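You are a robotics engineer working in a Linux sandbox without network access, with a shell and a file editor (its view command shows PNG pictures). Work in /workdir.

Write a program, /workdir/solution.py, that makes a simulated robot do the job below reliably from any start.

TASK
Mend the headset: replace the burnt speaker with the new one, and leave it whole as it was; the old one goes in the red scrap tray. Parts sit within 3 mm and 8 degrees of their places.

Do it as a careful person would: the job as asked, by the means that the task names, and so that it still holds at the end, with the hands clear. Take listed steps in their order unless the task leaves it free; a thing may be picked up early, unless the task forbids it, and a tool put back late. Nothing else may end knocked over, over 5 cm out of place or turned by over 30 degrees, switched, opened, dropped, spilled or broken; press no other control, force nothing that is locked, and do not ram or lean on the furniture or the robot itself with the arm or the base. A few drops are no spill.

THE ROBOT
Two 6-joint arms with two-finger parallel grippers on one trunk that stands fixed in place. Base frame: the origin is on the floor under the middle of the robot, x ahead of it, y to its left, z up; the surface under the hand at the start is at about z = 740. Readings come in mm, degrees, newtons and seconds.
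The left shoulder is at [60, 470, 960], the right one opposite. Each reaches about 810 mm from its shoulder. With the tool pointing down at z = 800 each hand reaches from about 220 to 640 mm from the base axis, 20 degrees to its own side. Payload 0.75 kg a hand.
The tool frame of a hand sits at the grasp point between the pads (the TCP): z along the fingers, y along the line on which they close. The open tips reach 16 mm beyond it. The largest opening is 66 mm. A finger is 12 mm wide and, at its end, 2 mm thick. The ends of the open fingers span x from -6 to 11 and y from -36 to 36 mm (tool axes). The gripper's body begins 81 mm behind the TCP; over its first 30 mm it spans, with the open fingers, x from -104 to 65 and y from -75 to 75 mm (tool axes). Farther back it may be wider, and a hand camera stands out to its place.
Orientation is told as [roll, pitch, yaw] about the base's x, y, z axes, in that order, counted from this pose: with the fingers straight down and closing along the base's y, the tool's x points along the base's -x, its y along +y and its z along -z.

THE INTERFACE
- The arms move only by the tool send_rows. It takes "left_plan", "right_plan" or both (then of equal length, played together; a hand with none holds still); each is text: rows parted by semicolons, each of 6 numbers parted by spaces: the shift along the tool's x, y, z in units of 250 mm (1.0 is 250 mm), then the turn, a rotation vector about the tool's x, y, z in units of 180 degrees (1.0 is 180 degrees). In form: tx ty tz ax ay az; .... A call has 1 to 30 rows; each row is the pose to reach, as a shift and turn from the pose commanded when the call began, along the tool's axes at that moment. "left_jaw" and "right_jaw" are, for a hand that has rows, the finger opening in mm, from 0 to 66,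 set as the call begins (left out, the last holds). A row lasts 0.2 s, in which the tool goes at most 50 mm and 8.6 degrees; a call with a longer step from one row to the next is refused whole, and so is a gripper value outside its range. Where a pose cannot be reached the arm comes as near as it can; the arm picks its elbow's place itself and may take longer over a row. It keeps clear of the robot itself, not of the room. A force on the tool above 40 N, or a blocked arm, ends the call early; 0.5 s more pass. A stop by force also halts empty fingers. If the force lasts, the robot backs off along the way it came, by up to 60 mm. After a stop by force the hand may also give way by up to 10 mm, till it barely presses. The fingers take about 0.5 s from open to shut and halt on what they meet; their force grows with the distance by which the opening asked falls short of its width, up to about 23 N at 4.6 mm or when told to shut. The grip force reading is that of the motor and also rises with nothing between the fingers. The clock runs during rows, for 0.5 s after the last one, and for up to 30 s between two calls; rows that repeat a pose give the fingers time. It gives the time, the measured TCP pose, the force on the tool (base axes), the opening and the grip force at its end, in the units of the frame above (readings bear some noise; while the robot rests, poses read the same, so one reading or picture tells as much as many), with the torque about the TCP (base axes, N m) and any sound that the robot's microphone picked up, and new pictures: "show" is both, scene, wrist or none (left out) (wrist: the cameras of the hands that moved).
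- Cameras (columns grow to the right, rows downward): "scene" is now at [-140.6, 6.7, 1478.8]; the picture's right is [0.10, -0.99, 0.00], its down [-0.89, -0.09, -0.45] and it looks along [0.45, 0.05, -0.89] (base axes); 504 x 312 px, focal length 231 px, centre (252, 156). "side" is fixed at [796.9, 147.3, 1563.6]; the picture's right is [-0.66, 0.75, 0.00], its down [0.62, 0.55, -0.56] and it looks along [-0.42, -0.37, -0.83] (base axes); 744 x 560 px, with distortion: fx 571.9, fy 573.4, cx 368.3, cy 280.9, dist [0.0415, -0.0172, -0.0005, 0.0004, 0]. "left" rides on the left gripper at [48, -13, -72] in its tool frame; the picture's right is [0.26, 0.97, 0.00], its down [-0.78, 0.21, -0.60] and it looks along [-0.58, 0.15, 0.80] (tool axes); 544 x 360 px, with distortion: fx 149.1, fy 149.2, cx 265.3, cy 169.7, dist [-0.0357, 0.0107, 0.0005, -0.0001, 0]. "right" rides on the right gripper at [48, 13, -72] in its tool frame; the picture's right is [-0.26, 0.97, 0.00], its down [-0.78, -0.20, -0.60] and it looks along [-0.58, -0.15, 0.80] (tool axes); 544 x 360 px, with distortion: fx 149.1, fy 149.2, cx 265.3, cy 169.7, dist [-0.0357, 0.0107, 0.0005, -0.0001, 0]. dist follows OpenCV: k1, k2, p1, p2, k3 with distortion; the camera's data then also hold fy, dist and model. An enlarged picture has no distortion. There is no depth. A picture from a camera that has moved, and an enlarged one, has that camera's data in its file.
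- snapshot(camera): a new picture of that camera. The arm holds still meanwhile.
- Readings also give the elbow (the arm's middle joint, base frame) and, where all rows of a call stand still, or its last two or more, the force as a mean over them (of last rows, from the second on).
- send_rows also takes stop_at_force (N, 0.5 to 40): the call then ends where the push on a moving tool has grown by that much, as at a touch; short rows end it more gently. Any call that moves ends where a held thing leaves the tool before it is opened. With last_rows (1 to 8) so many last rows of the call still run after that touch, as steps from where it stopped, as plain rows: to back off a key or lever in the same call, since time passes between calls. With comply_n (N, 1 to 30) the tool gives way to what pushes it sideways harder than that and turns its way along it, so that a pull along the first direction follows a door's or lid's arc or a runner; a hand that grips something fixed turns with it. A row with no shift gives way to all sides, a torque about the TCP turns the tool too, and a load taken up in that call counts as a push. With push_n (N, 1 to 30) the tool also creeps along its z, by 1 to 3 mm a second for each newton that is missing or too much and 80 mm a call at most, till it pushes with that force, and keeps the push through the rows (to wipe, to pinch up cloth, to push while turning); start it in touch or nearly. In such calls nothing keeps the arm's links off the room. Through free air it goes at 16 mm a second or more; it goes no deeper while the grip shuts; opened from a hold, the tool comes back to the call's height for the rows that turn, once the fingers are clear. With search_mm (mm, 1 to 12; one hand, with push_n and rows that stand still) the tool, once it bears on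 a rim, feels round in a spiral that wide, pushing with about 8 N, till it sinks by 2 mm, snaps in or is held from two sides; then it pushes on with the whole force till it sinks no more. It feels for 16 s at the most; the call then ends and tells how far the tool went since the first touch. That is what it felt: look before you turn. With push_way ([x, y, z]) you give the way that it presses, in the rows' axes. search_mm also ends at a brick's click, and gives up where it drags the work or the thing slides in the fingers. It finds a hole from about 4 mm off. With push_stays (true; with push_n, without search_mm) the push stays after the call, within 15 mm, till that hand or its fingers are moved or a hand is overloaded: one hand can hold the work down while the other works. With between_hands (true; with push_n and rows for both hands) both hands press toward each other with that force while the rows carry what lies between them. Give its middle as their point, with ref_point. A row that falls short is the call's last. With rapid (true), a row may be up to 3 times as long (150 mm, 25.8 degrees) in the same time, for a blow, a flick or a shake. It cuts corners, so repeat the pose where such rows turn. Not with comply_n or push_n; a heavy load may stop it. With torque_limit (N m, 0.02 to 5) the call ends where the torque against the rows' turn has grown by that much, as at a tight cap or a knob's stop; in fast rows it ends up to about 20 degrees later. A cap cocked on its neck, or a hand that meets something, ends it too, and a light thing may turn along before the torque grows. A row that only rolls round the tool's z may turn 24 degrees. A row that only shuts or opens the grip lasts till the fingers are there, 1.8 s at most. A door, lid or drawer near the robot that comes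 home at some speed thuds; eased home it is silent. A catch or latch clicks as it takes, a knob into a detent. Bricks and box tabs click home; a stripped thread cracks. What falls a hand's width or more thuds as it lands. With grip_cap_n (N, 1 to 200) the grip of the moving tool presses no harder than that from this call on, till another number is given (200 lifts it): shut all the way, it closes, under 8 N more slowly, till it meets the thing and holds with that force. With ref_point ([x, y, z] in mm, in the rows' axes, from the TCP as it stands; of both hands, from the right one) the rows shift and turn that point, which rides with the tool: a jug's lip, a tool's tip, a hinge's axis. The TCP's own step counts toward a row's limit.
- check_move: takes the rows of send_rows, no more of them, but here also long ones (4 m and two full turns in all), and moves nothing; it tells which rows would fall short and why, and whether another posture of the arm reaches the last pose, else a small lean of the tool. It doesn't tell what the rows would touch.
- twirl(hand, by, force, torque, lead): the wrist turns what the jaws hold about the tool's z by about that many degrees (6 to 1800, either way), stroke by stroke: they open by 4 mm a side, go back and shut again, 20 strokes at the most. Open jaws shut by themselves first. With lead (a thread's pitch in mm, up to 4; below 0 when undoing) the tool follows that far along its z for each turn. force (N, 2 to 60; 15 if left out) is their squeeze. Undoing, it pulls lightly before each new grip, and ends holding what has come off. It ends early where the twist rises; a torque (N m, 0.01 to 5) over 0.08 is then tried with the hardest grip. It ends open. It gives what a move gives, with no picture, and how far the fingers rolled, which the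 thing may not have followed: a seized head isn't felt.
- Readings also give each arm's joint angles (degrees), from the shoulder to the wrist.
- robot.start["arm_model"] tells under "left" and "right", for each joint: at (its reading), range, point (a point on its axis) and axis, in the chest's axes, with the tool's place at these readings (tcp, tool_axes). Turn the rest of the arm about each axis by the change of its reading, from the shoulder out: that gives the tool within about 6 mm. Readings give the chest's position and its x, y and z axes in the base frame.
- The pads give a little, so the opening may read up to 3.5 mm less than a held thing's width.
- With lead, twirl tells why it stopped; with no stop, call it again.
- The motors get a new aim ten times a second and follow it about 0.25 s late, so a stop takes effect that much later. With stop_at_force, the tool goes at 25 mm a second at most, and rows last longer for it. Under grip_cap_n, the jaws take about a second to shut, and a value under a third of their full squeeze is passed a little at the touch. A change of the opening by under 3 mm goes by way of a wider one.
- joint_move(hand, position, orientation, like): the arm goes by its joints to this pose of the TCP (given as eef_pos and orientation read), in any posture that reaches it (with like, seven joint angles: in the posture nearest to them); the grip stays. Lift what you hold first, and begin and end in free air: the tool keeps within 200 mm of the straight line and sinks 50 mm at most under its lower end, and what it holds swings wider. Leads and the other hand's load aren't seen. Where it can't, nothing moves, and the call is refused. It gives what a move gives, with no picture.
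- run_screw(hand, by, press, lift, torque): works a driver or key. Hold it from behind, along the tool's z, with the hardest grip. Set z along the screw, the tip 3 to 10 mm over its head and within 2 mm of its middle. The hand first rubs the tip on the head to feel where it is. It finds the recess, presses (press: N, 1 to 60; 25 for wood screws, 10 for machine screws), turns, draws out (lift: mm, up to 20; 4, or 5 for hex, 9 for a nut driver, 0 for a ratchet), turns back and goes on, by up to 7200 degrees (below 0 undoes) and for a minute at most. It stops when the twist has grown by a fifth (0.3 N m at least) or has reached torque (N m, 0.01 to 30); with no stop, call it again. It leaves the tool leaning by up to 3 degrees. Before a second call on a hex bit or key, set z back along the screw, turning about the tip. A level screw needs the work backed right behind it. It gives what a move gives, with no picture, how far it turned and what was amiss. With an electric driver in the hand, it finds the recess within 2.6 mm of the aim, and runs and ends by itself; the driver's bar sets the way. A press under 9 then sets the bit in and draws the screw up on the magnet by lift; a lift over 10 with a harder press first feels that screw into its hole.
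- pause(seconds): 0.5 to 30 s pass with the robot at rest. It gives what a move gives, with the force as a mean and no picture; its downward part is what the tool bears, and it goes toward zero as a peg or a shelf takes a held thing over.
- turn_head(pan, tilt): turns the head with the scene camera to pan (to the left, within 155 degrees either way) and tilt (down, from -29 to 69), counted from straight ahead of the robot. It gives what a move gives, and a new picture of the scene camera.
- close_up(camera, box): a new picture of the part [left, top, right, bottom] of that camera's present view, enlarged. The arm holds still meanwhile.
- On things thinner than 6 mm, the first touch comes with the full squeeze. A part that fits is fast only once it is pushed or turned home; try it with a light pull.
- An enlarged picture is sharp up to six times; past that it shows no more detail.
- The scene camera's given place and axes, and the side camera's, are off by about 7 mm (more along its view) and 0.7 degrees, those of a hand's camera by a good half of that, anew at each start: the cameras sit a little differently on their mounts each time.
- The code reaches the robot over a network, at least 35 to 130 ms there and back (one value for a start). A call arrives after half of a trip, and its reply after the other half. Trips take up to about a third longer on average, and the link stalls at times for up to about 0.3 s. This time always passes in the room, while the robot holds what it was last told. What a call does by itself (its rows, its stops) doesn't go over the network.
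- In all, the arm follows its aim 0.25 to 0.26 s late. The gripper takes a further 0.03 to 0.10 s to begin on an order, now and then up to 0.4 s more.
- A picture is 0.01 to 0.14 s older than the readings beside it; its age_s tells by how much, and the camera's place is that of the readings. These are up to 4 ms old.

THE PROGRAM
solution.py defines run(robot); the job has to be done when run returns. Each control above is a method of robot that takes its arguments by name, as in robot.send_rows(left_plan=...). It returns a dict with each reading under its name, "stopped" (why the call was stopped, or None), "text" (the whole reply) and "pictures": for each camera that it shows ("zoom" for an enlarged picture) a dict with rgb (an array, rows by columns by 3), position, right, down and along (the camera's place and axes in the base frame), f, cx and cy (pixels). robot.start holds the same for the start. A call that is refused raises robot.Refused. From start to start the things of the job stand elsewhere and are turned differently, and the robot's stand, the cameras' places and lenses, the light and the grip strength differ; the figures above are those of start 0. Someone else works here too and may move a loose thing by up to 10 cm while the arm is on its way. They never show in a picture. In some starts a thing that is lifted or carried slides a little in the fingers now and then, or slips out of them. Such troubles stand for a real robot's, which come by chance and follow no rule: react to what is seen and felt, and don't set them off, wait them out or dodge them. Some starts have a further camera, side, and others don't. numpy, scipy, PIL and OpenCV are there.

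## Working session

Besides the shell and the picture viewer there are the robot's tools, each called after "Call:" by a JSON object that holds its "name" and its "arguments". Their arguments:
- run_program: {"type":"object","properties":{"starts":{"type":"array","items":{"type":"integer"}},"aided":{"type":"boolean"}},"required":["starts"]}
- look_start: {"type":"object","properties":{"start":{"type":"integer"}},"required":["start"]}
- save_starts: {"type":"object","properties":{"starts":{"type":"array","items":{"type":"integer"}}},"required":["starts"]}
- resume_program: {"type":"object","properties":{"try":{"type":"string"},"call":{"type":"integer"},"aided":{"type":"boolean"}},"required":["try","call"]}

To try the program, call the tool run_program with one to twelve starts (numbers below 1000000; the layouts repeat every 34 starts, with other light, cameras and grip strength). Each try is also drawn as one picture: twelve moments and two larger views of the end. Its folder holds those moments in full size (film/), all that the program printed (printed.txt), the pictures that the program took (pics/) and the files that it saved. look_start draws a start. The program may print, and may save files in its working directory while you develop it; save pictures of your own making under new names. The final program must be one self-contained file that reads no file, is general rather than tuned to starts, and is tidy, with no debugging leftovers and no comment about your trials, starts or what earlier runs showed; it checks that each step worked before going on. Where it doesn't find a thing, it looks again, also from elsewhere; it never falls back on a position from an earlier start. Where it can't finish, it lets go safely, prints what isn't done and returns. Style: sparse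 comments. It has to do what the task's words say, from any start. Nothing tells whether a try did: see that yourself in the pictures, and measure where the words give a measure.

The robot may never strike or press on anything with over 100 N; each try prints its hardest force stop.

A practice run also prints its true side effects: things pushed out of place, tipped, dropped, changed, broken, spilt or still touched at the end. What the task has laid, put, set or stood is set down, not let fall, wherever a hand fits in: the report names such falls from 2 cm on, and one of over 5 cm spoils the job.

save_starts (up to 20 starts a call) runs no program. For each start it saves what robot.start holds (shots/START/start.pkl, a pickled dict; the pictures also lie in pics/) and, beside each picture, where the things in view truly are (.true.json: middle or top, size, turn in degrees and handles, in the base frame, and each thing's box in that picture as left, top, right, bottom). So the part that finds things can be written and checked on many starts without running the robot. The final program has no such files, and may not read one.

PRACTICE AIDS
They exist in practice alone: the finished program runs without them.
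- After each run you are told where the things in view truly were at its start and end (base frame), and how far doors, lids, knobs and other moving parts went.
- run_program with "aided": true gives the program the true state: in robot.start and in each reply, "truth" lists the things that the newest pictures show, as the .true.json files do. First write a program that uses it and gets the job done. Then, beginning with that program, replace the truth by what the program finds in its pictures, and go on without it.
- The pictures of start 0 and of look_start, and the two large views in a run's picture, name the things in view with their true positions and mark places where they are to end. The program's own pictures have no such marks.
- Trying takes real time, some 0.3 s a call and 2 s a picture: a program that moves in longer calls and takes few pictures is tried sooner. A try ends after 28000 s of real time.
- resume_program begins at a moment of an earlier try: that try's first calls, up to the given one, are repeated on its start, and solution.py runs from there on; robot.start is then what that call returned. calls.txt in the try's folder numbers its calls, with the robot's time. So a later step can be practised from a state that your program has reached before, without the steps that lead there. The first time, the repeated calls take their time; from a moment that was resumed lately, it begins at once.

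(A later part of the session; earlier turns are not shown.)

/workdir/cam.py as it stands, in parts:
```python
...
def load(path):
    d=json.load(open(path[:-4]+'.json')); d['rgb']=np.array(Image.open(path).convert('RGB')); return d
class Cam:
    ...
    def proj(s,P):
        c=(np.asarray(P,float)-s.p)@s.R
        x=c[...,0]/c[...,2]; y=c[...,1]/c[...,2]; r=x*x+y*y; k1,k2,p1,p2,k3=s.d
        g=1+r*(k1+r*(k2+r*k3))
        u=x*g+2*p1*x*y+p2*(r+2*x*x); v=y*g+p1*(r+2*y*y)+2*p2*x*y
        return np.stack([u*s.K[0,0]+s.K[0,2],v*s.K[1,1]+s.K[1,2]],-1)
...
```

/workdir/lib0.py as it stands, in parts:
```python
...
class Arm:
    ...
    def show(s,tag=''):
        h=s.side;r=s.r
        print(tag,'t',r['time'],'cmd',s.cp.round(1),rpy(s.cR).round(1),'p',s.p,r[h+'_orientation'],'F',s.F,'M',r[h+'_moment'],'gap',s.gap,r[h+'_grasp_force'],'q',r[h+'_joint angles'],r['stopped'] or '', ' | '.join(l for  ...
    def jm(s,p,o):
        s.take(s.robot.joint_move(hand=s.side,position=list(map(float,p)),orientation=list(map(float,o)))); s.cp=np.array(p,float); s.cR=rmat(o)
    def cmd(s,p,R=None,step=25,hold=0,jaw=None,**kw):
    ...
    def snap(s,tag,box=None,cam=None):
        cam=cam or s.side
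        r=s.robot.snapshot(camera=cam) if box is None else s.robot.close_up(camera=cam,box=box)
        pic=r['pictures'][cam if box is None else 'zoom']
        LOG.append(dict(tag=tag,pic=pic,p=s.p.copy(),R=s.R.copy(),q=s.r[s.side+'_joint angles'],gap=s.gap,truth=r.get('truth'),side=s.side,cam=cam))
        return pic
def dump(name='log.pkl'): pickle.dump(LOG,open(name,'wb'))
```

View /workdir/pics/m1.png

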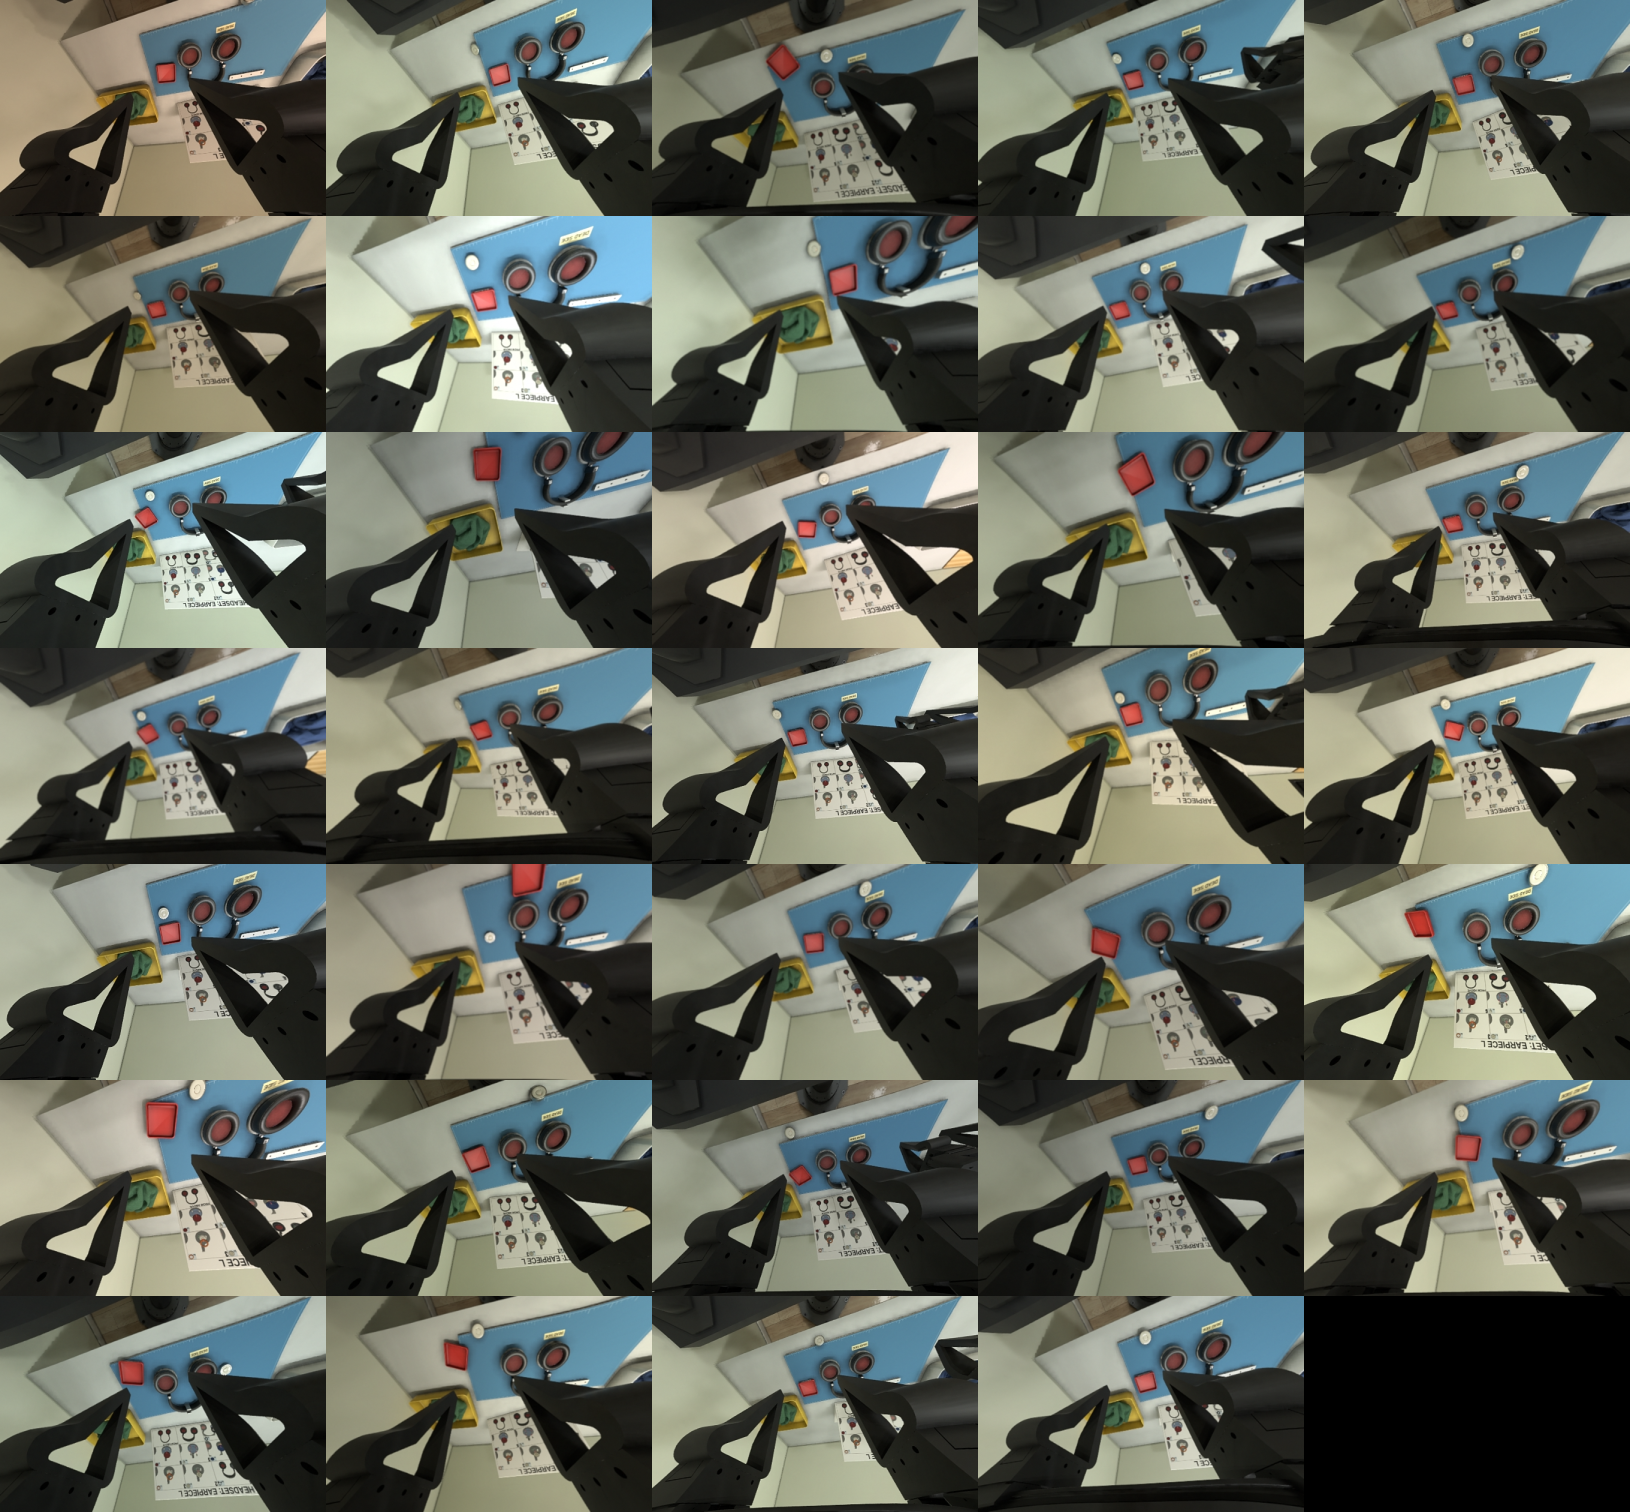

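```bash
cd /workdir
cat > vis.py <<'E'
import numpy as np, cv2
from scipy.ndimage import gaussian_filter1d
from cam import *
def rotm(deg): return cv2.Rodrigues(np.radians(np.asarray(deg,float)))[0]
def sample(F,xy):
    xy=xy.astype(np.float32)
    return cv2.remap(F,xy[...,0],xy[...,1],cv2.INTER_LINEAR,borderMode=cv2.BORDER_REPLICATE)
def line(a,b,out,n):
    a=np.array(a,float);b=np.array(b,float); t=((np.arange(n)+.5)/n)[:,None]
    return np.stack([a+(b-a)*t,np.tile((b-a)/np.linalg.norm(b-a),(n,1)),np.tile(np.array(out,float),(n,1))],1)
def normals(cam,E):
    uv=cam.proj(E[:,0]); t=cam.proj(E[:,0]+.1*E[:,1])-uv; o=cam.proj(E[:,0]+.1*E[:,2])-uv
    n=np.c_[t[:,1],-t[:,0]]; n/=np.linalg.norm(n,axis=1)[:,None]+1e-12
    return uv,n*np.where((n*o).sum(1)<0,-1,1)[:,None]
def steps(F,uv,n,span,sig=1.0):
    t=np.arange(-span-3*sig,span+3*sig+.01,.5); tg=np.c_[-n[:,1],n[:,0]]
    prof=sum(sample(F,uv[:,None]+n[:,None]*t[None,:,None]+tg[:,None]*k) for k in (-1,0,1))/3
    g=-gaussian_filter1d(prof,2*sig,axis=1,order=1,mode='nearest')*5*sig
    peak=np.zeros_like(g); peak[:,1:-1]=np.where((g[:,1:-1]>=g[:,:-2])&(g[:,1:-1]>g[:,2:]),g[:,1:-1],0)
    k=(peak*np.exp(-.5*(t/span)**2)*(abs(t)<=span)).argmax(1).clip(1,len(t)-2); i=np.arange(len(k))
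    a,b,c=g[i,k-1],g[i,k],g[i,k+1]
    return t[k]+.25*(a-c)/np.minimum(a-2*b+c,-1e-6)*(peak[i,k]>0),peak[i,k]
def draw(im,uv,col=(255,0,255),k=1):
    for u,v in uv:
        if abs(u)<1e4 and abs(v)<1e4: cv2.circle(im,(int(((u+.5)*k-.5)*16),int(((v+.5)*k-.5)*16)),14,col,-1,cv2.LINE_AA,4)
E
cat > an4.py <<'E'
import pickle,copy
from vis import *
from scipy.optimize import least_squares
np.set_printoptions(precision=2,suppress=True,linewidth=200)
L=pickle.load(open('runs/007_start2/log.pkl','rb'))
def toolcam(l):
    c=Cam(l['pic']); c.p=np.array([48.3,-12.4,-73.1]); c.R=L[0]['R'].T@Cam(L[0]['pic']).R; return c
# per finger: outer edge (2 pts, z fixed), A, B, back point
def model(x,gap):
    E=[]
    for sg,v in zip((-1,1),x.reshape(2,-1)):
        P=lambda a,w,z:(a,sg*(gap/2+w),z)
        O0=P(v[0],v[1],17); O1=P(v[2],v[3],0)
        A=P(v[4],v[5],v[6]); B=P(v[7],v[5],v[8]); C=P(v[9],v[10],0)
        e=[line(O0,O1,(1,sg,.3),20),line(A,B,(0,-sg,0),12)[2:-2],line(B,C,(0,-sg,0),20)[2:]]
        if sg<0 and gap<30: e=e[:1]
        if gap<5: e=e[:1]
        E+=e
    return np.concatenate(E)
x=np.array([5,3,10,9, 4.5,.7,19.4,-4.8,19,-10,.7, 5,3,10,9, 3.7,.7,20.9,-6.6,21,-12,.7])
x0=x.copy()
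ids=(1,3,5,7,9)
for span in (25,15,8,4,2,2):
    D=[]
    for i in ids:
        c=toolcam(L[i]); F=-c.rgb[...,2].astype(np.float32)
        uv,n=normals(c,model(x,L[i]['gap'])); d,q=steps(F,uv,n,span)
        D.append((c,L[i]['gap'],uv+n*d[:,None],n,(q>25)&(uv>3).all(1)&(uv<[540,356]).all(1)))
    f=lambda x:np.concatenate([(((c.proj(model(x,g)[:,0])-t)*n).sum(1))[ok] for c,g,t,n,ok in D]+[(x-x0)*.02])
    r=least_squares(f,x,loss='soft_l1',f_scale=span/4); x=r.x; print(np.median(abs(r.fun)),len(r.fun))
print(x.reshape(2,-1))
ims=[]
for c,g,t,n,ok in D:
    im=c.rgb.copy(); draw(im,c.proj(model(x,g)[:,0])); ims.append(im)
Image.fromarray(np.vstack([np.hstack(ims[:2]),np.hstack(ims[2:4])])).save('pics/m1.png')
E
python3 an4.py
```

```text
0.4077433355988642 377
0.42655017232175796 360
0.36975996023533053 352
0.37144770359751333 339
0.3262549174656003 332
0.21109745308227956 327
[[  5.21   2.62   8.57  10.55   5.44   1.46  21.1  -13.89  21.03 -27.8    5.14]
 [  5.46   1.71   8.98   9.51   3.7    0.13  20.54  -5.7   20.53 -13.03   2.3 ]]
```

View /workdir/pics/m1.png

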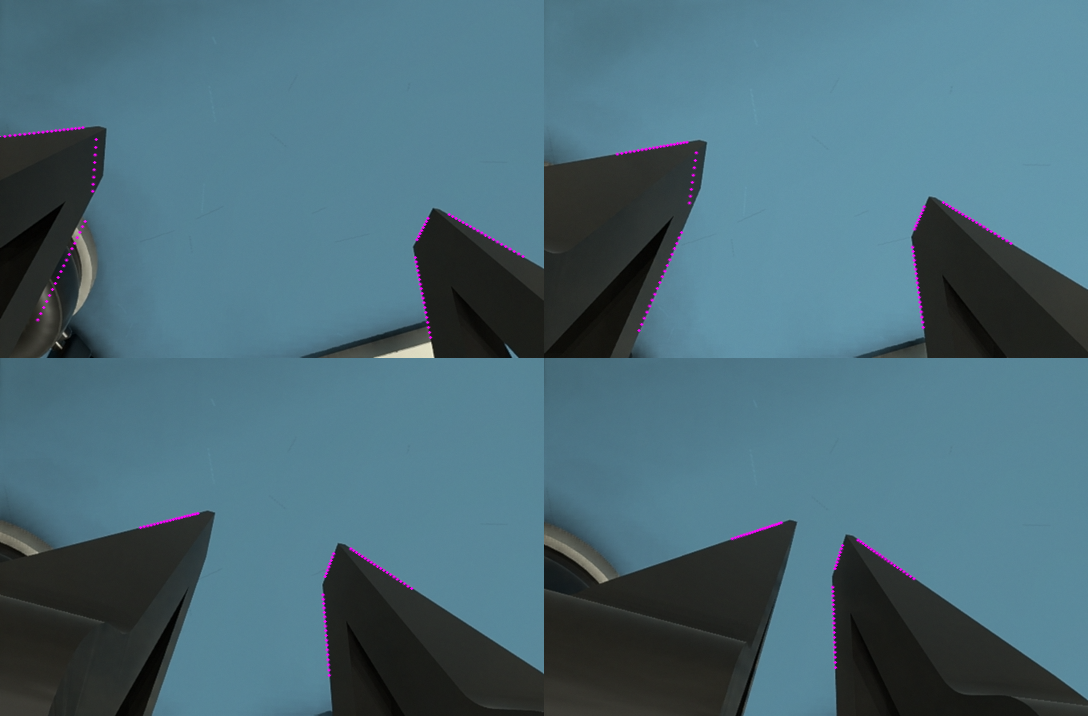

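```bash
cd /workdir; cat > solution.py <<'E'
import sys,os; sys.path.insert(0,'/workdir')
from lib0 import *
def run(robot):
    T={t['name']:t for t in robot.start['truth']}
    c=np.array(T['black ear pad']['centre']); c[2]=0
    L=Arm(robot,'left'); R=Arm(robot,'right')
    R.jm([260,-420,900],[0,0,0]); L.jm([300,260,900],[0,0,-10])
    for g in (66,40,20):
        for A in (L,R):
            A.cmd(A.cp,jaw=g,hold=4); A.snap('fz',[170,75,370,215])
            if g==66: A.snap('f')
    for A,ps in ((L,[([-20,30,860],[0,0,-50]),([-20,30,840],[0,0,40]),([-40,150,830],[0,0,-40]),([90,150,830],[0,-8,-40]),([90,150,830],[8,0,-110])]),(R,[([-30,-30,860],[0,0,50]),([-50,-100,850],[0,0,-20]),([-80,-220,850],[0,0,60])])):
        for p,o in ps:
            try: A.jm(c+p,o)
            except robot.Refused as e: print(e); continue
            A.show('jm'); A.snap('a')
        if A is L: L.jm([300,330,950],[0,0,-10])
    dump()
E
```

```text
(no output)
```

Call:
{"name": "run_program", "arguments": {"starts": [0,5,6,9,18,24], "aided": true}}

```text
start 0: the program ran to its end; ended at 28 s after 31 calls; force stops 0; side effects: none; picture: runs/008_start0/film.png
truly, at the start (base frame, mm): new speaker middle [298.0, -28.0, 753.0], turned -30.0 degrees; red dust screen middle [423.0, -80.0, 777.0], turned -90.0 degrees; black ear pad middle [423.0, -80.0, 780.0], turned -90.0 degrees; scrap top [477.0, -321.0, 755.0], turned -6.0 degrees; blue project board middle [452.0, -98.0, 765.0], turned -90.0 degrees; black headset middle [482.0, -149.0, 772.0], turned -90.0 degrees; red scrap tray middle [477.0, -321.0, 760.0], turned -6.0 degrees; headset leaflet middle [744.0, -74.0, 873.0], turned -85.0 degrees
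truly, at the end (base frame, mm): new speaker middle [298.0, -28.0, 753.0], turned -30.0 degrees; red dust screen middle [423.0, -80.0, 777.0], turned -90.0 degrees; black ear pad middle [423.0, -80.0, 780.0], turned -90.0 degrees; scrap top [477.0, -321.0, 755.0], turned -6.0 degrees; red scrap tray middle [477.0, -321.0, 760.0], turned -6.0 degrees; black headset middle [482.0, -149.0, 772.0], turned -90.0 degrees; blue project board middle [452.0, -98.0, 765.0], turned -90.0 degrees; blue t-shirt middle [619.0, 364.0, 773.0]; cream basket middle [632.0, 370.0, 770.0], turned -90.0 degrees; green t-shirt middle [619.0, -572.0, 773.0]; yellow basket middle [632.0, -566.0, 770.0], turned -90.0 degrees
it found no way there; nothing moved
it found no way there; nothing moved
jm t 17.0 cmd [383.  70. 830.] [  0.   0. -40.] p [379.1  73.7 822.9] [0.2, 1.2, -39.6] F [-2.5  3.2  0.7] M [-0.09, -0.03, 0.04] gap 20.0 0.0 q [51.1, 40.7, 0.0, 74.1, 0.0, 66.4, 11.4]  
jm t 18.4 cmd [513.  70. 830.] [ -0.  -8. -40.] p [510.5  74.7 820. ] [0.0, -6.7, -39.8] F [-4.   4.9 -0.5] M [-0.01, -0.08, 0.0] gap 20.0 0.0 q [41.3, 56.0, 0.0, 45.5, -0.2, 71.8, 1.6]  
jm t 20.1 cmd [513.  70. 830.] [   8.    0. -110.] p [510.8  73.4 820.6] [7.0, 0.3, -109.6] F [ 0.3 -0.8  1.3] M [0.07, 0.1, 0.01] gap 20.0 0.1 q [42.3, 56.8, 0.0, 44.0, -3.1, 73.0, -66.6]  
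jm t 24.4 cmd [ 393. -110.  860.] [ 0.  0. 50.] p [ 389.9 -113.8  853.2] [0.0, 1.1, 49.7] F [-2.5 -2.9  0.6] M [0.05, -0.11, 0.02] gap 20.2 0.0 q [47.2, 33.7, 0.0, 80.7, 0.0, 66.8, -2.5]  
jm t 26.1 cmd [ 373. -180.  850.] [  0.   0. -20.] p [ 369.  -181.9  837. ] [-1.7, 0.8, -19.6] F [ 2.3  2.8 -1.1] M [-0.04, 0.04, 0.02] gap 20.2 0.1 q [43.0, 25.2, 0.0, 99.2, 0.0, 57.5, 62.5]  
jm t 28.1 cmd [ 343. -300.  850.] [ 0.  0. 60.] p [ 339.8 -300.6  842.5] [0.7, 1.3, 59.8] F [ 2.8  1.7 -1.2] M [-0.02, 0.14, -0.01] gap 20.2 0.1 q [31.2, 10.1, 0.0, 122.4, 0.0, 48.9, -28.6]

start 5: the program ran to its end; ended at 35 s after 33 calls; force stops 0; side effects: none; picture: runs/008_start5/film.png
truly, at the start (base frame, mm): new speaker middle [393.0, -309.0, 749.0], turned 56.0 degrees; red dust screen middle [423.0, 20.0, 777.0], turned -90.0 degrees; black ear pad middle [423.0, 20.0, 780.0], turned -90.0 degrees; scrap top [487.0, -238.0, 755.0], turned -90.0 degrees; blue project board middle [452.0, 2.0, 765.0], turned -90.0 degrees; black headset middle [482.0, -49.0, 772.0], turned -90.0 degrees; red scrap tray middle [487.0, -238.0, 760.0], turned -90.0 degrees; headset leaflet middle [734.0, -15.0, 873.0], turned -92.0 degrees
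truly, at the end (base frame, mm): new speaker middle [393.0, -309.0, 749.0], turned 56.0 degrees; red dust screen middle [423.0, 20.0, 777.0], turned -90.0 degrees; black ear pad middle [423.0, 20.0, 780.0], turned -90.0 degrees; scrap top [487.0, -238.0, 755.0], turned -90.0 degrees; red scrap tray middle [487.0, -238.0, 760.0], turned -90.0 degrees; black headset middle [482.0, -49.0, 772.0], turned -90.0 degrees; blue project board middle [452.0, 2.0, 765.0], turned -90.0 degrees; blue t-shirt middle [619.0, 464.0, 773.0]; green t-shirt middle [620.0, -472.0, 773.0]; yellow basket middle [632.0, -466.0, 770.0], turned -90.0 degrees; cream basket middle [632.0, 470.0, 770.0], turned -90.0 degrees; headset leaflet middle [734.0, -15.0, 873.0], turned -92.0 degrees
jm t 18.5 cmd [403.  50. 860.] [  0.   0. -50.] p [400.4  53.6 852.7] [-0.1, 0.9, -49.6] F [-2.5  3.   0.2] M [-0.05, -0.04, 0.03] gap 19.9 0.0 q [50.7, 44.3, 0.0, 61.3, 0.1, 75.3, 1.0]  
jm t 20.6 cmd [403.  50. 840.] [ 0.  0. 40.] p [402.6  51.5 836.1] [0.5, -0.1, 40.0] F [ 0.6 -0.1  1.6] M [0.01, 0.05, 0.02] gap 19.9 0.0 q [50.7, 45.8, 0.0, 61.7, 0.0, 72.9, 90.6]  
jm t 22.8 cmd [383. 170. 830.] [  0.   0. -40.] p [378.9 172.4 815.6] [0.1, 1.9, -40.0] F [ 3.3 -2.  -2.1] M [0.05, 0.05, -0.02] gap 19.9 0.1 q [43.1, 29.6, 0.0, 96.4, -0.1, 56.0, 3.0]  
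jm t 24.3 cmd [513. 170. 830.] [ -0.  -8. -40.] p [509.1 174.9 822.3] [0.1, -6.7, -39.8] F [-3.9  2.2  0.7] M [-0.01, -0.07, 0.0] gap 19.9 0.1 q [33.1, 41.1, 0.0, 73.8, 0.8, 58.5, -7.1]  
jm t 26.2 cmd [513. 170. 830.] [   8.    0. -110.] p [509.5 173.3 822.5] [6.8, 0.2, -109.7] F [-4.3  3.2  0.9] M [-0.05, -0.02, 0.0] gap 19.9 0.1 q [34.1, 41.4, 0.0, 73.2, -2.3, 58.9, -74.6]  
jm t 31.1 cmd [393. -10. 860.] [ 0.  0. 50.] p [389.6 -13.1 851.3] [-0.1, 0.9, 49.9] F [-3.9 -5.3 -1. ] M [0.12, -0.03, 0.01] gap 20.2 0.1 q [54.2, 51.2, 0.0, 48.5, 0.0, 81.3, 4.2]  
jm t 32.9 cmd [373. -80. 850.] [  0.   0. -20.] p [369.8 -83.  832.1] [-2.3, 0.7, -19.7] F [ 3.1  3.7 -1.4] M [-0.07, 0.07, 0.01] gap 20.2 0.1 q [51.3, 38.2, 0.0, 76.9, 0.0, 67.3, 71.0]  
jm t 35.0 cmd [ 343. -200.  850.] [ 0.  0. 60.] p [ 340.1 -202.1  839. ] [0.5, 1.8, 59.9] F [ 2.1  2.8 -1.1] M [-0.05, 0.06, 0.03] gap 20.2 0.1 q [43.7, 19.7, 0.0, 108.1, 0.0, 54.2, -16.2]

start 6: the program ran to its end; ended at 34 s after 33 calls; force stops 0; side effects: none; picture: runs/008_start6/film.png
truly, at the start (base frame, mm): new speaker middle [354.0, -243.0, 758.0], turned -61.0 degrees; red dust screen middle [423.0, 20.0, 777.0], turned -90.0 degrees; black ear pad middle [423.0, 20.0, 780.0], turned -90.0 degrees; scrap top [487.0, -238.0, 755.0], turned -90.0 degrees; red scrap tray middle [487.0, -238.0, 760.0], turned -90.0 degrees; black headset middle [482.0, -49.0, 772.0], turned -90.0 degrees; blue project board middle [452.0, 2.0, 765.0], turned -90.0 degrees; green t-shirt middle [619.0, -472.0, 773.0]; yellow basket middle [632.0, -466.0, 770.0], turned -90.0 degrees
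truly, at the end (base frame, mm): new speaker middle [354.0, -243.0, 758.0], turned -61.0 degrees; red dust screen middle [423.0, 20.0, 777.0], turned -90.0 degrees; black ear pad middle [423.0, 20.0, 780.0], turned -90.0 degrees; scrap top [487.0, -238.0, 755.0], turned -90.0 degrees; red scrap tray middle [487.0, -238.0, 760.0], turned -90.0 degrees; black headset middle [482.0, -49.0, 772.0], turned -90.0 degrees; blue project board middle [452.0, 2.0, 765.0], turned -90.0 degrees; green t-shirt middle [619.0, -472.0, 773.0]; blue t-shirt middle [619.0, 464.0, 773.0]; yellow basket middle [632.0, -466.0, 770.0], turned -90.0 degrees; cream basket middle [632.0, 470.0, 770.0], turned -90.0 degrees
jm t 17.6 cmd [403.  50. 860.] [  0.   0. -50.] p [400.6  54.1 852.1] [0.0, 0.9, -49.6] F [-2.4  4.   0.6] M [-0.03, -0.05, -0.02] gap 19.9 0.1 q [50.7, 44.3, 0.0, 61.4, 0.0, 75.3, 1.1]  
jm t 19.8 cmd [403.  50. 840.] [ 0.  0. 40.] p [401.5  52.1 833.7] [0.7, -0.1, 39.7] F [ 1.1 -0.6  0.3] M [0.05, 0.02, 0.01] gap 19.9 0.0 q [50.8, 45.9, 0.0, 62.1, 0.0, 72.7, 90.4]  
jm t 21.8 cmd [383. 170. 830.] [  0.   0. -40.] p [378.9 172.2 815.9] [0.1, 1.9, -39.8] F [ 2.  -3.5 -0.9] M [0.01, 0.05, -0.01] gap 19.9 0.0 q [43.0, 29.6, 0.0, 96.3, 0.0, 56.1, 3.2]  
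jm t 23.3 cmd [513. 170. 830.] [ -0.  -8. -40.] p [509.3 174.9 822.2] [0.0, -6.7, -39.7] F [-3.3  2.7  0.4] M [-0.04, -0.07, -0.02] gap 19.9 0.0 q [33.0, 41.1, 0.0, 73.7, 1.0, 58.6, -7.2]  
jm t 25.1 cmd [513. 170. 830.] [   8.    0. -110.] p [510.6 173.5 822.4] [7.0, 0.0, -109.6] F [-1.   0.3  1.3] M [-0.03, 0.03, 0.06] gap 19.9 0.1 q [34.0, 41.3, 0.0, 73.3, -2.1, 58.6, -74.6]  
jm t 30.0 cmd [393. -10. 860.] [ 0.  0. 50.] p [391.  -14.  851.8] [0.0, 1.4, 49.8] F [-4.3 -5.2  0.2] M [0.06, -0.05, 0.03] gap 20.0 0.0 q [54.0, 51.7, 0.0, 47.5, 0.1, 82.2, 4.1]  
jm t 31.9 cmd [373. -80. 850.] [  0.   0. -20.] p [369.1 -82.6 832.1] [-2.3, 0.8, -19.4] F [ 3.6  4.6 -0.8] M [-0.05, 0.06, 0.01] gap 20.0 0.0 q [51.4, 38.2, 0.0, 76.9, 0.0, 67.3, 70.8]  
jm t 34.0 cmd [ 343. -200.  850.] [ 0.  0. 60.] p [ 339.2 -201.1  839.4] [0.5, 1.7, 60.0] F [ 3.3  1.6 -1.6] M [-0.05, 0.09, -0.02] gap 20.0 0.0 q [43.9, 19.6, 0.0, 108.2, 0.0, 54.0, -16.1]

start 9: the program ran to its end; ended at 34 s after 33 calls; force stops 0; side effects: none; picture: runs/008_start9/film.png
truly, at the start (base frame, mm): new speaker middle [335.0, 68.0, 758.0], turned -20.0 degrees; red dust screen middle [423.0, 20.0, 777.0], turned -90.0 degrees; black ear pad middle [423.0, 20.0, 780.0], turned -90.0 degrees; scrap top [487.0, -238.0, 755.0], turned -90.0 degrees; black headset middle [482.0, -49.0, 772.0], turned -90.0 degrees; blue project board middle [452.0, 2.0, 765.0], turned -90.0 degrees; red scrap tray middle [487.0, -238.0, 760.0], turned -90.0 degrees
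truly, at the end (base frame, mm): new speaker middle [335.0, 68.0, 758.0], turned -20.0 degrees; red dust screen middle [423.0, 20.0, 777.0], turned -90.0 degrees; black ear pad middle [423.0, 20.0, 780.0], turned -90.0 degrees; scrap top [487.0, -238.0, 755.0], turned -90.0 degrees; red scrap tray middle [487.0, -238.0, 760.0], turned -90.0 degrees; black headset middle [482.0, -49.0, 772.0], turned -90.0 degrees; blue project board middle [452.0, 2.0, 765.0], turned -90.0 degrees; blue t-shirt middle [619.0, 464.0, 773.0]; green t-shirt middle [620.0, -472.0, 773.0]; cream basket middle [632.0, 470.0, 770.0], turned -90.0 degrees; yellow basket middle [632.0, -466.0, 770.0], turned -90.0 degrees
jm t 17.8 cmd [403.  50. 860.] [  0.   0. -50.] p [400.1  53.9 852.4] [0.0, 0.9, -49.9] F [-4.5  4.2  0. ] M [-0.04, -0.06, 0.01] gap 19.7 0.0 q [50.7, 44.2, 0.0, 61.6, 0.0, 75.2, 0.7]  
jm t 19.9 cmd [403.  50. 840.] [ 0.  0. 40.] p [401.6  51.8 834.9] [0.7, 0.1, 39.5] F [1.  1.  0.8] M [0.06, 0.0, -0.01] gap 19.7 0.1 q [50.7, 45.8, 0.0, 62.0, 0.1, 72.9, 90.2]  
jm t 22.0 cmd [383. 170. 830.] [  0.   0. -40.] p [379.1 173.  815.7] [0.3, 1.9, -39.5] F [ 3.2 -2.3 -1.1] M [0.03, 0.07, 0.01] gap 19.7 0.1 q [43.0, 29.6, 0.0, 96.3, -0.2, 56.1, 3.5]  
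jm t 23.4 cmd [513. 170. 830.] [ -0.  -8. -40.] p [509.2 174.7 821.8] [0.0, -7.0, -39.7] F [-2.9  2.2  1.3] M [-0.04, -0.05, -0.02] gap 19.7 0.1 q [33.0, 41.0, 0.0, 74.1, 1.0, 58.0, -7.2]  
jm t 25.2 cmd [513. 170. 830.] [   8.    0. -110.] p [509.6 172.5 822.2] [7.1, 0.0, -109.7] F [-0.1 -0.3  0.1] M [0.0, 0.03, -0.01] gap 19.7 0.1 q [34.2, 41.3, 0.0, 73.4, -2.2, 58.4, -74.6]  
jm t 30.1 cmd [393. -10. 860.] [ 0.  0. 50.] p [391.3 -13.5 851.8] [0.0, 1.0, 49.8] F [-3.6 -4.6  0.3] M [0.04, -0.02, -0.01] gap 19.7 0.0 q [54.0, 51.4, 0.0, 48.1, 0.1, 81.6, 4.1]  
jm t 31.9 cmd [373. -80. 850.] [  0.   0. -20.] p [368.6 -82.4 832. ] [-2.1, 0.7, -19.5] F [ 2.6  4.4 -1.2] M [-0.05, 0.07, -0.01] gap 19.7 0.1 q [51.5, 38.0, 0.0, 77.2, 0.1, 66.9, 70.9]  
jm t 34.0 cmd [ 343. -200.  850.] [ 0.  0. 60.] p [ 338.9 -201.8  839.5] [0.5, 1.8, 60.0] F [ 2.7  1.6 -1.5] M [-0.1, 0.03, -0.02] gap 19.7 0.1 q [43.9, 19.5, 0.0, 108.3, -0.1, 54.1, -16.0]

start 18: the program ran to its end; ended at 31 s after 33 calls; force stops 0; side effects: none; picture: runs/008_start18/film.png
truly, at the start (base frame, mm): new speaker middle [310.0, -264.0, 758.0], turned 178.0 degrees; blue speaker plate middle [323.0, 20.0, 773.0], turned -90.0 degrees; red dust screen middle [323.0, 20.0, 777.0], turned -90.0 degrees; black ear pad middle [323.0, 20.0, 780.0], turned -90.0 degrees; scrap top [387.0, -238.0, 755.0], turned -90.0 degrees; blue project board middle [352.0, 2.0, 765.0], turned -90.0 degrees; black headset middle [382.0, -49.0, 772.0], turned -90.0 degrees; red scrap tray middle [387.0, -238.0, 760.0], turned -90.0 degrees; headset leaflet middle [684.0, -1.0, 873.0], turned -101.0 degrees
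truly, at the end (base frame, mm): new speaker middle [310.0, -264.0, 758.0], turned 178.0 degrees; red dust screen middle [323.0, 20.0, 777.0], turned -90.0 degrees; black ear pad middle [323.0, 20.0, 780.0], turned -90.0 degrees; scrap top [387.0, -238.0, 755.0], turned -90.0 degrees; red scrap tray middle [387.0, -238.0, 760.0], turned -90.0 degrees; black headset middle [382.0, -49.0, 772.0], turned -90.0 degrees; blue project board middle [352.0, 2.0, 765.0], turned -90.0 degrees; blue t-shirt middle [519.0, 464.0, 773.0]; cream basket middle [532.0, 470.0, 770.0], turned -90.0 degrees; green t-shirt middle [520.0, -472.0, 773.0]; yellow basket middle [532.0, -466.0, 770.0], turned -90.0 degrees
jm t 16.6 cmd [303.  50. 860.] [  0.   0. -50.] p [300.8  54.1 853.5] [0.1, 0.8, -49.7] F [-1.9  3.7 -0.1] M [-0.07, -0.03, 0.01] gap 20.0 0.0 q [59.9, 32.6, 0.0, 82.5, 0.0, 65.7, 10.2]  
jm t 18.6 cmd [303.  50. 840.] [ 0.  0. 40.] p [302.8  51.7 836.9] [0.6, -0.1, 39.7] F [-0.6 -0.5  1.2] M [0.08, 0.07, 0.02] gap 20.0 0.1 q [59.9, 34.5, 0.0, 82.7, 0.1, 63.4, 99.5]  
jm t 20.5 cmd [283. 170. 830.] [  0.   0. -40.] p [280.2 172.8 820.5] [0.5, 1.6, -39.8] F [ 2.2 -2.4 -2.2] M [0.08, 0.05, 0.02] gap 20.0 0.0 q [53.5, 19.3, 0.0, 113.5, -0.1, 48.9, 13.7]  
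jm t 21.6 cmd [413. 170. 830.] [ -0.  -8. -40.] p [408.2 175.3 824.2] [0.1, -6.6, -39.7] F [-2.   2.9  1. ] M [0.07, 0.1, 0.04] gap 20.0 0.0 q [40.3, 27.4, 0.0, 98.7, -0.2, 47.4, 0.7]  
jm t 23.3 cmd [413. 170. 830.] [   8.    0. -110.] p [410.5 173.5 824. ] [7.2, 0.3, -109.6] F [-1.  -0.5  1.4] M [0.03, 0.08, 0.02] gap 20.0 0.0 q [41.5, 27.8, 0.0, 97.9, -4.0, 47.8, -65.7]  
jm t 27.4 cmd [293. -10. 860.] [ 0.  0. 50.] p [289.7 -13.8 852.4] [-0.3, 0.8, 50.1] F [-1.7 -3.7 -0.8] M [0.09, -0.04, -0.05] gap 19.8 0.1 q [63.3, 38.4, 0.0, 72.2, -0.1, 70.3, 13.3]  
jm t 29.1 cmd [273. -80. 850.] [  0.   0. -20.] p [270.3 -83.  836. ] [-1.8, 0.3, -19.7] F [ 1.8  4.  -0.6] M [-0.03, 0.08, -0.02] gap 19.8 0.1 q [61.5, 28.0, 0.0, 94.4, 0.1, 59.4, 81.0]  
jm t 31.0 cmd [ 243. -200.  850.] [ 0.  0. 60.] p [ 241.  -202.1  842.5] [0.1, 1.3, 59.9] F [ 2.1  2.2 -1.4] M [-0.07, 0.02, 0.05] gap 19.8 0.0 q [55.9, 9.4, 0.0, 123.4, 0.0, 48.5, -4.0]

start 24: the program ran to its end; ended at 33 s after 33 calls; force stops 0; side effects: none; picture: runs/008_start24/film.png
truly, at the start (base frame, mm): new speaker middle [278.0, 53.0, 758.0], turned -19.0 degrees; red dust screen middle [373.0, 20.0, 777.0], turned -90.0 degrees; black ear pad middle [373.0, 20.0, 780.0], turned -90.0 degrees; scrap top [316.0, -304.0, 754.0], turned 82.0 degrees; black headset middle [432.0, -49.0, 772.0], turned -90.0 degrees; blue project board middle [402.0, 2.0, 765.0], turned -90.0 degrees; red scrap tray middle [316.0, -305.0, 759.0], turned 82.0 degrees; headset leaflet middle [687.0, -55.0, 873.0], turned -97.0 degrees
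truly, at the end (base frame, mm): new speaker middle [278.0, 53.0, 758.0], turned -19.0 degrees; red dust screen middle [373.0, 20.0, 777.0], turned -90.0 degrees; black ear pad middle [373.0, 20.0, 780.0], turned -90.0 degrees; scrap top [316.0, -304.0, 754.0], turned 82.0 degrees; red scrap tray middle [316.0, -305.0, 759.0], turned 82.0 degrees; black headset middle [432.0, -49.0, 772.0], turned -90.0 degrees; blue project board middle [402.0, 2.0, 765.0], turned -90.0 degrees; blue t-shirt middle [569.0, 464.0, 773.0]; cream basket middle [582.0, 470.0, 770.0], turned -90.0 degrees; green t-shirt middle [569.0, -472.0, 773.0]; yellow basket middle [582.0, -466.0, 770.0], turned -90.0 degrees; headset leaflet middle [687.0, -55.0, 873.0], turned -97.0 degrees
jm t 17.4 cmd [353.  50. 860.] [  0.   0. -50.] p [350.8  54.8 853. ] [0.0, 1.0, -49.5] F [-3.3  3.8  0.3] M [-0.1, -0.07, 0.0] gap 20.1 0.0 q [55.0, 37.7, 0.0, 73.5, 0.1, 69.9, 5.4]  
jm t 19.5 cmd [353.  50. 840.] [ 0.  0. 40.] p [352.6  51.7 836.5] [0.5, -0.1, 39.9] F [ 1.3 -1.   1.1] M [0.03, 0.05, 0.01] gap 20.1 0.0 q [55.0, 39.4, 0.0, 73.8, 0.0, 67.4, 94.9]  
jm t 21.5 cmd [333. 170. 830.] [  0.   0. -40.] p [329.6 172.3 818.4] [0.2, 1.8, -39.8] F [ 2.1 -2.3 -0.9] M [0.07, 0.06, -0.04] gap 20.1 0.0 q [47.8, 24.1, 0.0, 105.5, 0.0, 52.2, 7.9]  
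jm t 22.8 cmd [463. 170. 830.] [ -0.  -8. -40.] p [458.5 175.1 822.7] [0.0, -6.7, -39.6] F [-3.1  2.2  1.2] M [0.02, -0.07, 0.0] gap 20.1 0.1 q [36.4, 33.7, 0.0, 87.5, 0.4, 52.2, -3.6]  
jm t 24.6 cmd [463. 170. 830.] [   8.    0. -110.] p [459.6 174.  822.7] [7.0, 0.3, -109.6] F [-3.7  2.7  0. ] M [-0.08, -0.07, 0.0] gap 20.1 0.0 q [37.5, 34.0, 0.0, 87.0, -3.1, 52.4, -70.4]  
jm t 29.1 cmd [343. -10. 860.] [ 0.  0. 50.] p [340.  -13.3 852.2] [-0.2, 0.9, 49.8] F [-2.1 -4.  -0.1] M [0.13, -0.03, -0.04] gap 20.0 0.0 q [58.5, 43.9, 0.0, 62.3, 0.0, 74.8, 8.7]  
jm t 30.9 cmd [323. -80. 850.] [  0.   0. -20.] p [318.7 -83.1 833.8] [-2.0, 0.5, -19.4] F [ 3.7  4.2 -0.9] M [-0.05, 0.07, 0.02] gap 20.0 0.1 q [56.2, 32.5, 0.0, 87.0, 0.0, 62.6, 75.5]  
jm t 33.0 cmd [ 293. -200.  850.] [ 0.  0. 60.] p [ 289.8 -201.5  841.2] [0.2, 1.4, 60.0] F [ 2.   2.3 -1.7] M [-0.07, 0.05, 0.02] gap 20.0 0.1 q [49.4, 14.1, 0.0, 116.5, -0.1, 50.8, -10.5]
```

```bash
cd /workdir; cat > an5.py <<'E'
import pickle,copy,glob
from vis import *
from scipy.optimize import least_squares
np.set_printoptions(precision=2,suppress=True,linewidth=200)
G=[]
for d in sorted(glob.glob('runs/008_start*')):
    L=pickle.load(open(d+'/log.pkl','rb'))
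    for h in ('left','right'): G.append([l for l in L if l['side']==h and l['tag']=='fz'])
def toolcam(l,m):
    c=Cam(l['pic']); c.p=l['R'].T@(c.p-l['p']); c.R=l['R'].T@c.R
    sg=-1 if l['side']=='left' else 1
    c.p=np.array([48.3,sg*12.6,-72.6])+m[:3]; c.R=rotm(m[3:])@c.R; return c
def model(v,gap,cy):
    E=[]
    for sg in (-1,1):
        P=lambda a,w,z:(a,sg*(gap/2+w),z)
        O0=P(v[0],v[1],14); O1=P(v[2],v[3],-4)
        A=P(5,v[4],16); B=P(v[5],v[4],v[6]); C=P(v[7],v[4]+v[8],-4)
        E+=[line(O0,O1,(1,sg,.3),20)]
        if gap/2-sg*cy>8: E+=[line(A,B,(0,-sg,0),12)[2:-2],line(B,C,(0,-sg,0),20)[2:]]
    return np.concatenate(E)
v=np.array([5.6,2.3,9,10, 0,-5,16,-11,0.])
M=np.zeros((len(G),6))
def feat(c): return -np.log(c.rgb.max(2).astype(np.float32)+20)
# coarse
for gi,g in enumerate(G):
    best=[]
    D=[]
    for l in g:
        c=toolcam(l,M[gi]); F=cv2.GaussianBlur(feat(c),(0,0),3); E=model(v,l['gap'],0); uv,n=normals(c,E); D.append((c,F,E,n))
    grid_=np.stack(np.meshgrid(*[np.arange(-15,15.1,1.5)]*3),-1).reshape(-1,3); S=0
    for c,F,E,n in D:
        uv=c.proj(E[None,:,0]-grid_[:,None])
        S=S+np.clip(sample(F,uv-4*n)-sample(F,uv+4*n),-1,.6).sum(1)
    M[gi,:3]=grid_[S.argmax()]
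for span in (8,6,4,3,2,2):
    D=[]
    for gi,g in enumerate(G):
      for l in g:
        c=toolcam(l,M[gi]); F=-c.rgb.astype(np.float32).mean(2); cy=c.p[1]
        uv,n=normals(c,model(v,l['gap'],cy)); d,q=steps(F,uv,n,span)
        D.append((gi,l,cy,uv+n*d[:,None],n,(q>15)&(uv>3).all(1)&(uv<[540,356]).all(1),toolcam(l,np.zeros(6))))
    def f(x):
        v=x[:9];M=x[9:].reshape(-1,6);o=[]
        for gi,l,cy,t,n,ok,c0 in D:
            c=copy.copy(c0); c.p=c0.p+M[gi,:3]; c.R=rotm(M[gi,3:])@c0.R
            o.append(((c.proj(model(v,l['gap'],cy)[:,0])-t)*n).sum(1)[ok])
        return np.concatenate(o+[(M/[20,20,20,1,1,1]).ravel()])
    r=least_squares(f,np.r_[v,M.ravel()],loss='soft_l1',f_scale=span/4,max_nfev=6); v=r.x[:9]; M=r.x[9:].reshape(-1,6); print(np.median(abs(r.fun)),len(r.fun),v)
print(M); print(M.mean(0))
pickle.dump(M,open('mounts008.pkl','wb'))
ims=[]
for gi,l,cy,t,n,ok,_ in D[::4]:
    c=toolcam(l,M[gi]); im=c.rgb.copy(); draw(im,c.proj(model(v,l['gap'],cy)[:,0])); ims.append(im)
Image.fromarray(np.vstack([np.hstack(ims[i:i+3]) for i in (0,3,6)])).save('pics/m1.png')
E
time python3 an5.py
```

```text
0.6531450521273228 2852 [  5.16   2.37   8.83  10.2   -0.56  -5.14  16.46 -10.83   1.51]
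0.23049761536482466 2857 [  4.72   3.47   8.38  11.23  -0.11  -5.42  17.91 -13.82   2.42]
0.14064071060263594 2801 [  4.2    3.1    7.91  10.97  -0.11  -5.97  16.44 -13.18   2.03]
0.13415050898181213 2802 [10.43  2.8  14.04 10.63 -0.07  0.32 15.78 -6.72  1.93]
0.12641415180835702 2831 [10.33  2.93 13.94 10.77 -0.09  0.19 16.02 -7.01  1.99]
0.1271446555402938 2804 [ 9.51  2.91 13.14 10.7  -0.06 -0.65 16.03 -7.79  1.97]
[[ 1.47  3.57 -4.06  0.01  0.16 -0.17]
 [ 3.3  -0.77 -0.73 -0.22 -0.14 -0.1 ]
 [ 3.04 -3.35 -0.96  0.05  0.19  0.5 ]
 [-6.48 -3.41  8.02  0.12  0.12  0.25]
 [ 2.24 -1.99 -2.18 -0.36 -0.02 -0.1 ]
 [-3.26  1.88  4.72 -0.35 -0.27  0.26]
 [-3.93  0.32  6.21 -0.21 -0.03 -0.16]
 [-1.73 -0.6   2.59 -0.13 -0.17  0.01]
 [-7.64 -2.44  7.73 -0.   -0.47 -0.17]
 [ 2.16  7.73  1.44  0.77 -0.17 -0.2 ]
 [ 5.37 -4.26 -7.81 -0.44  0.45 -0.3 ]
 [-2.11 -0.05  2.88  0.18  0.38 -0.06]]
[-0.63 -0.28  1.49 -0.05  0.   -0.02]
real	0m45.119s
user	0m46.454s
sys	0m1.674s
```

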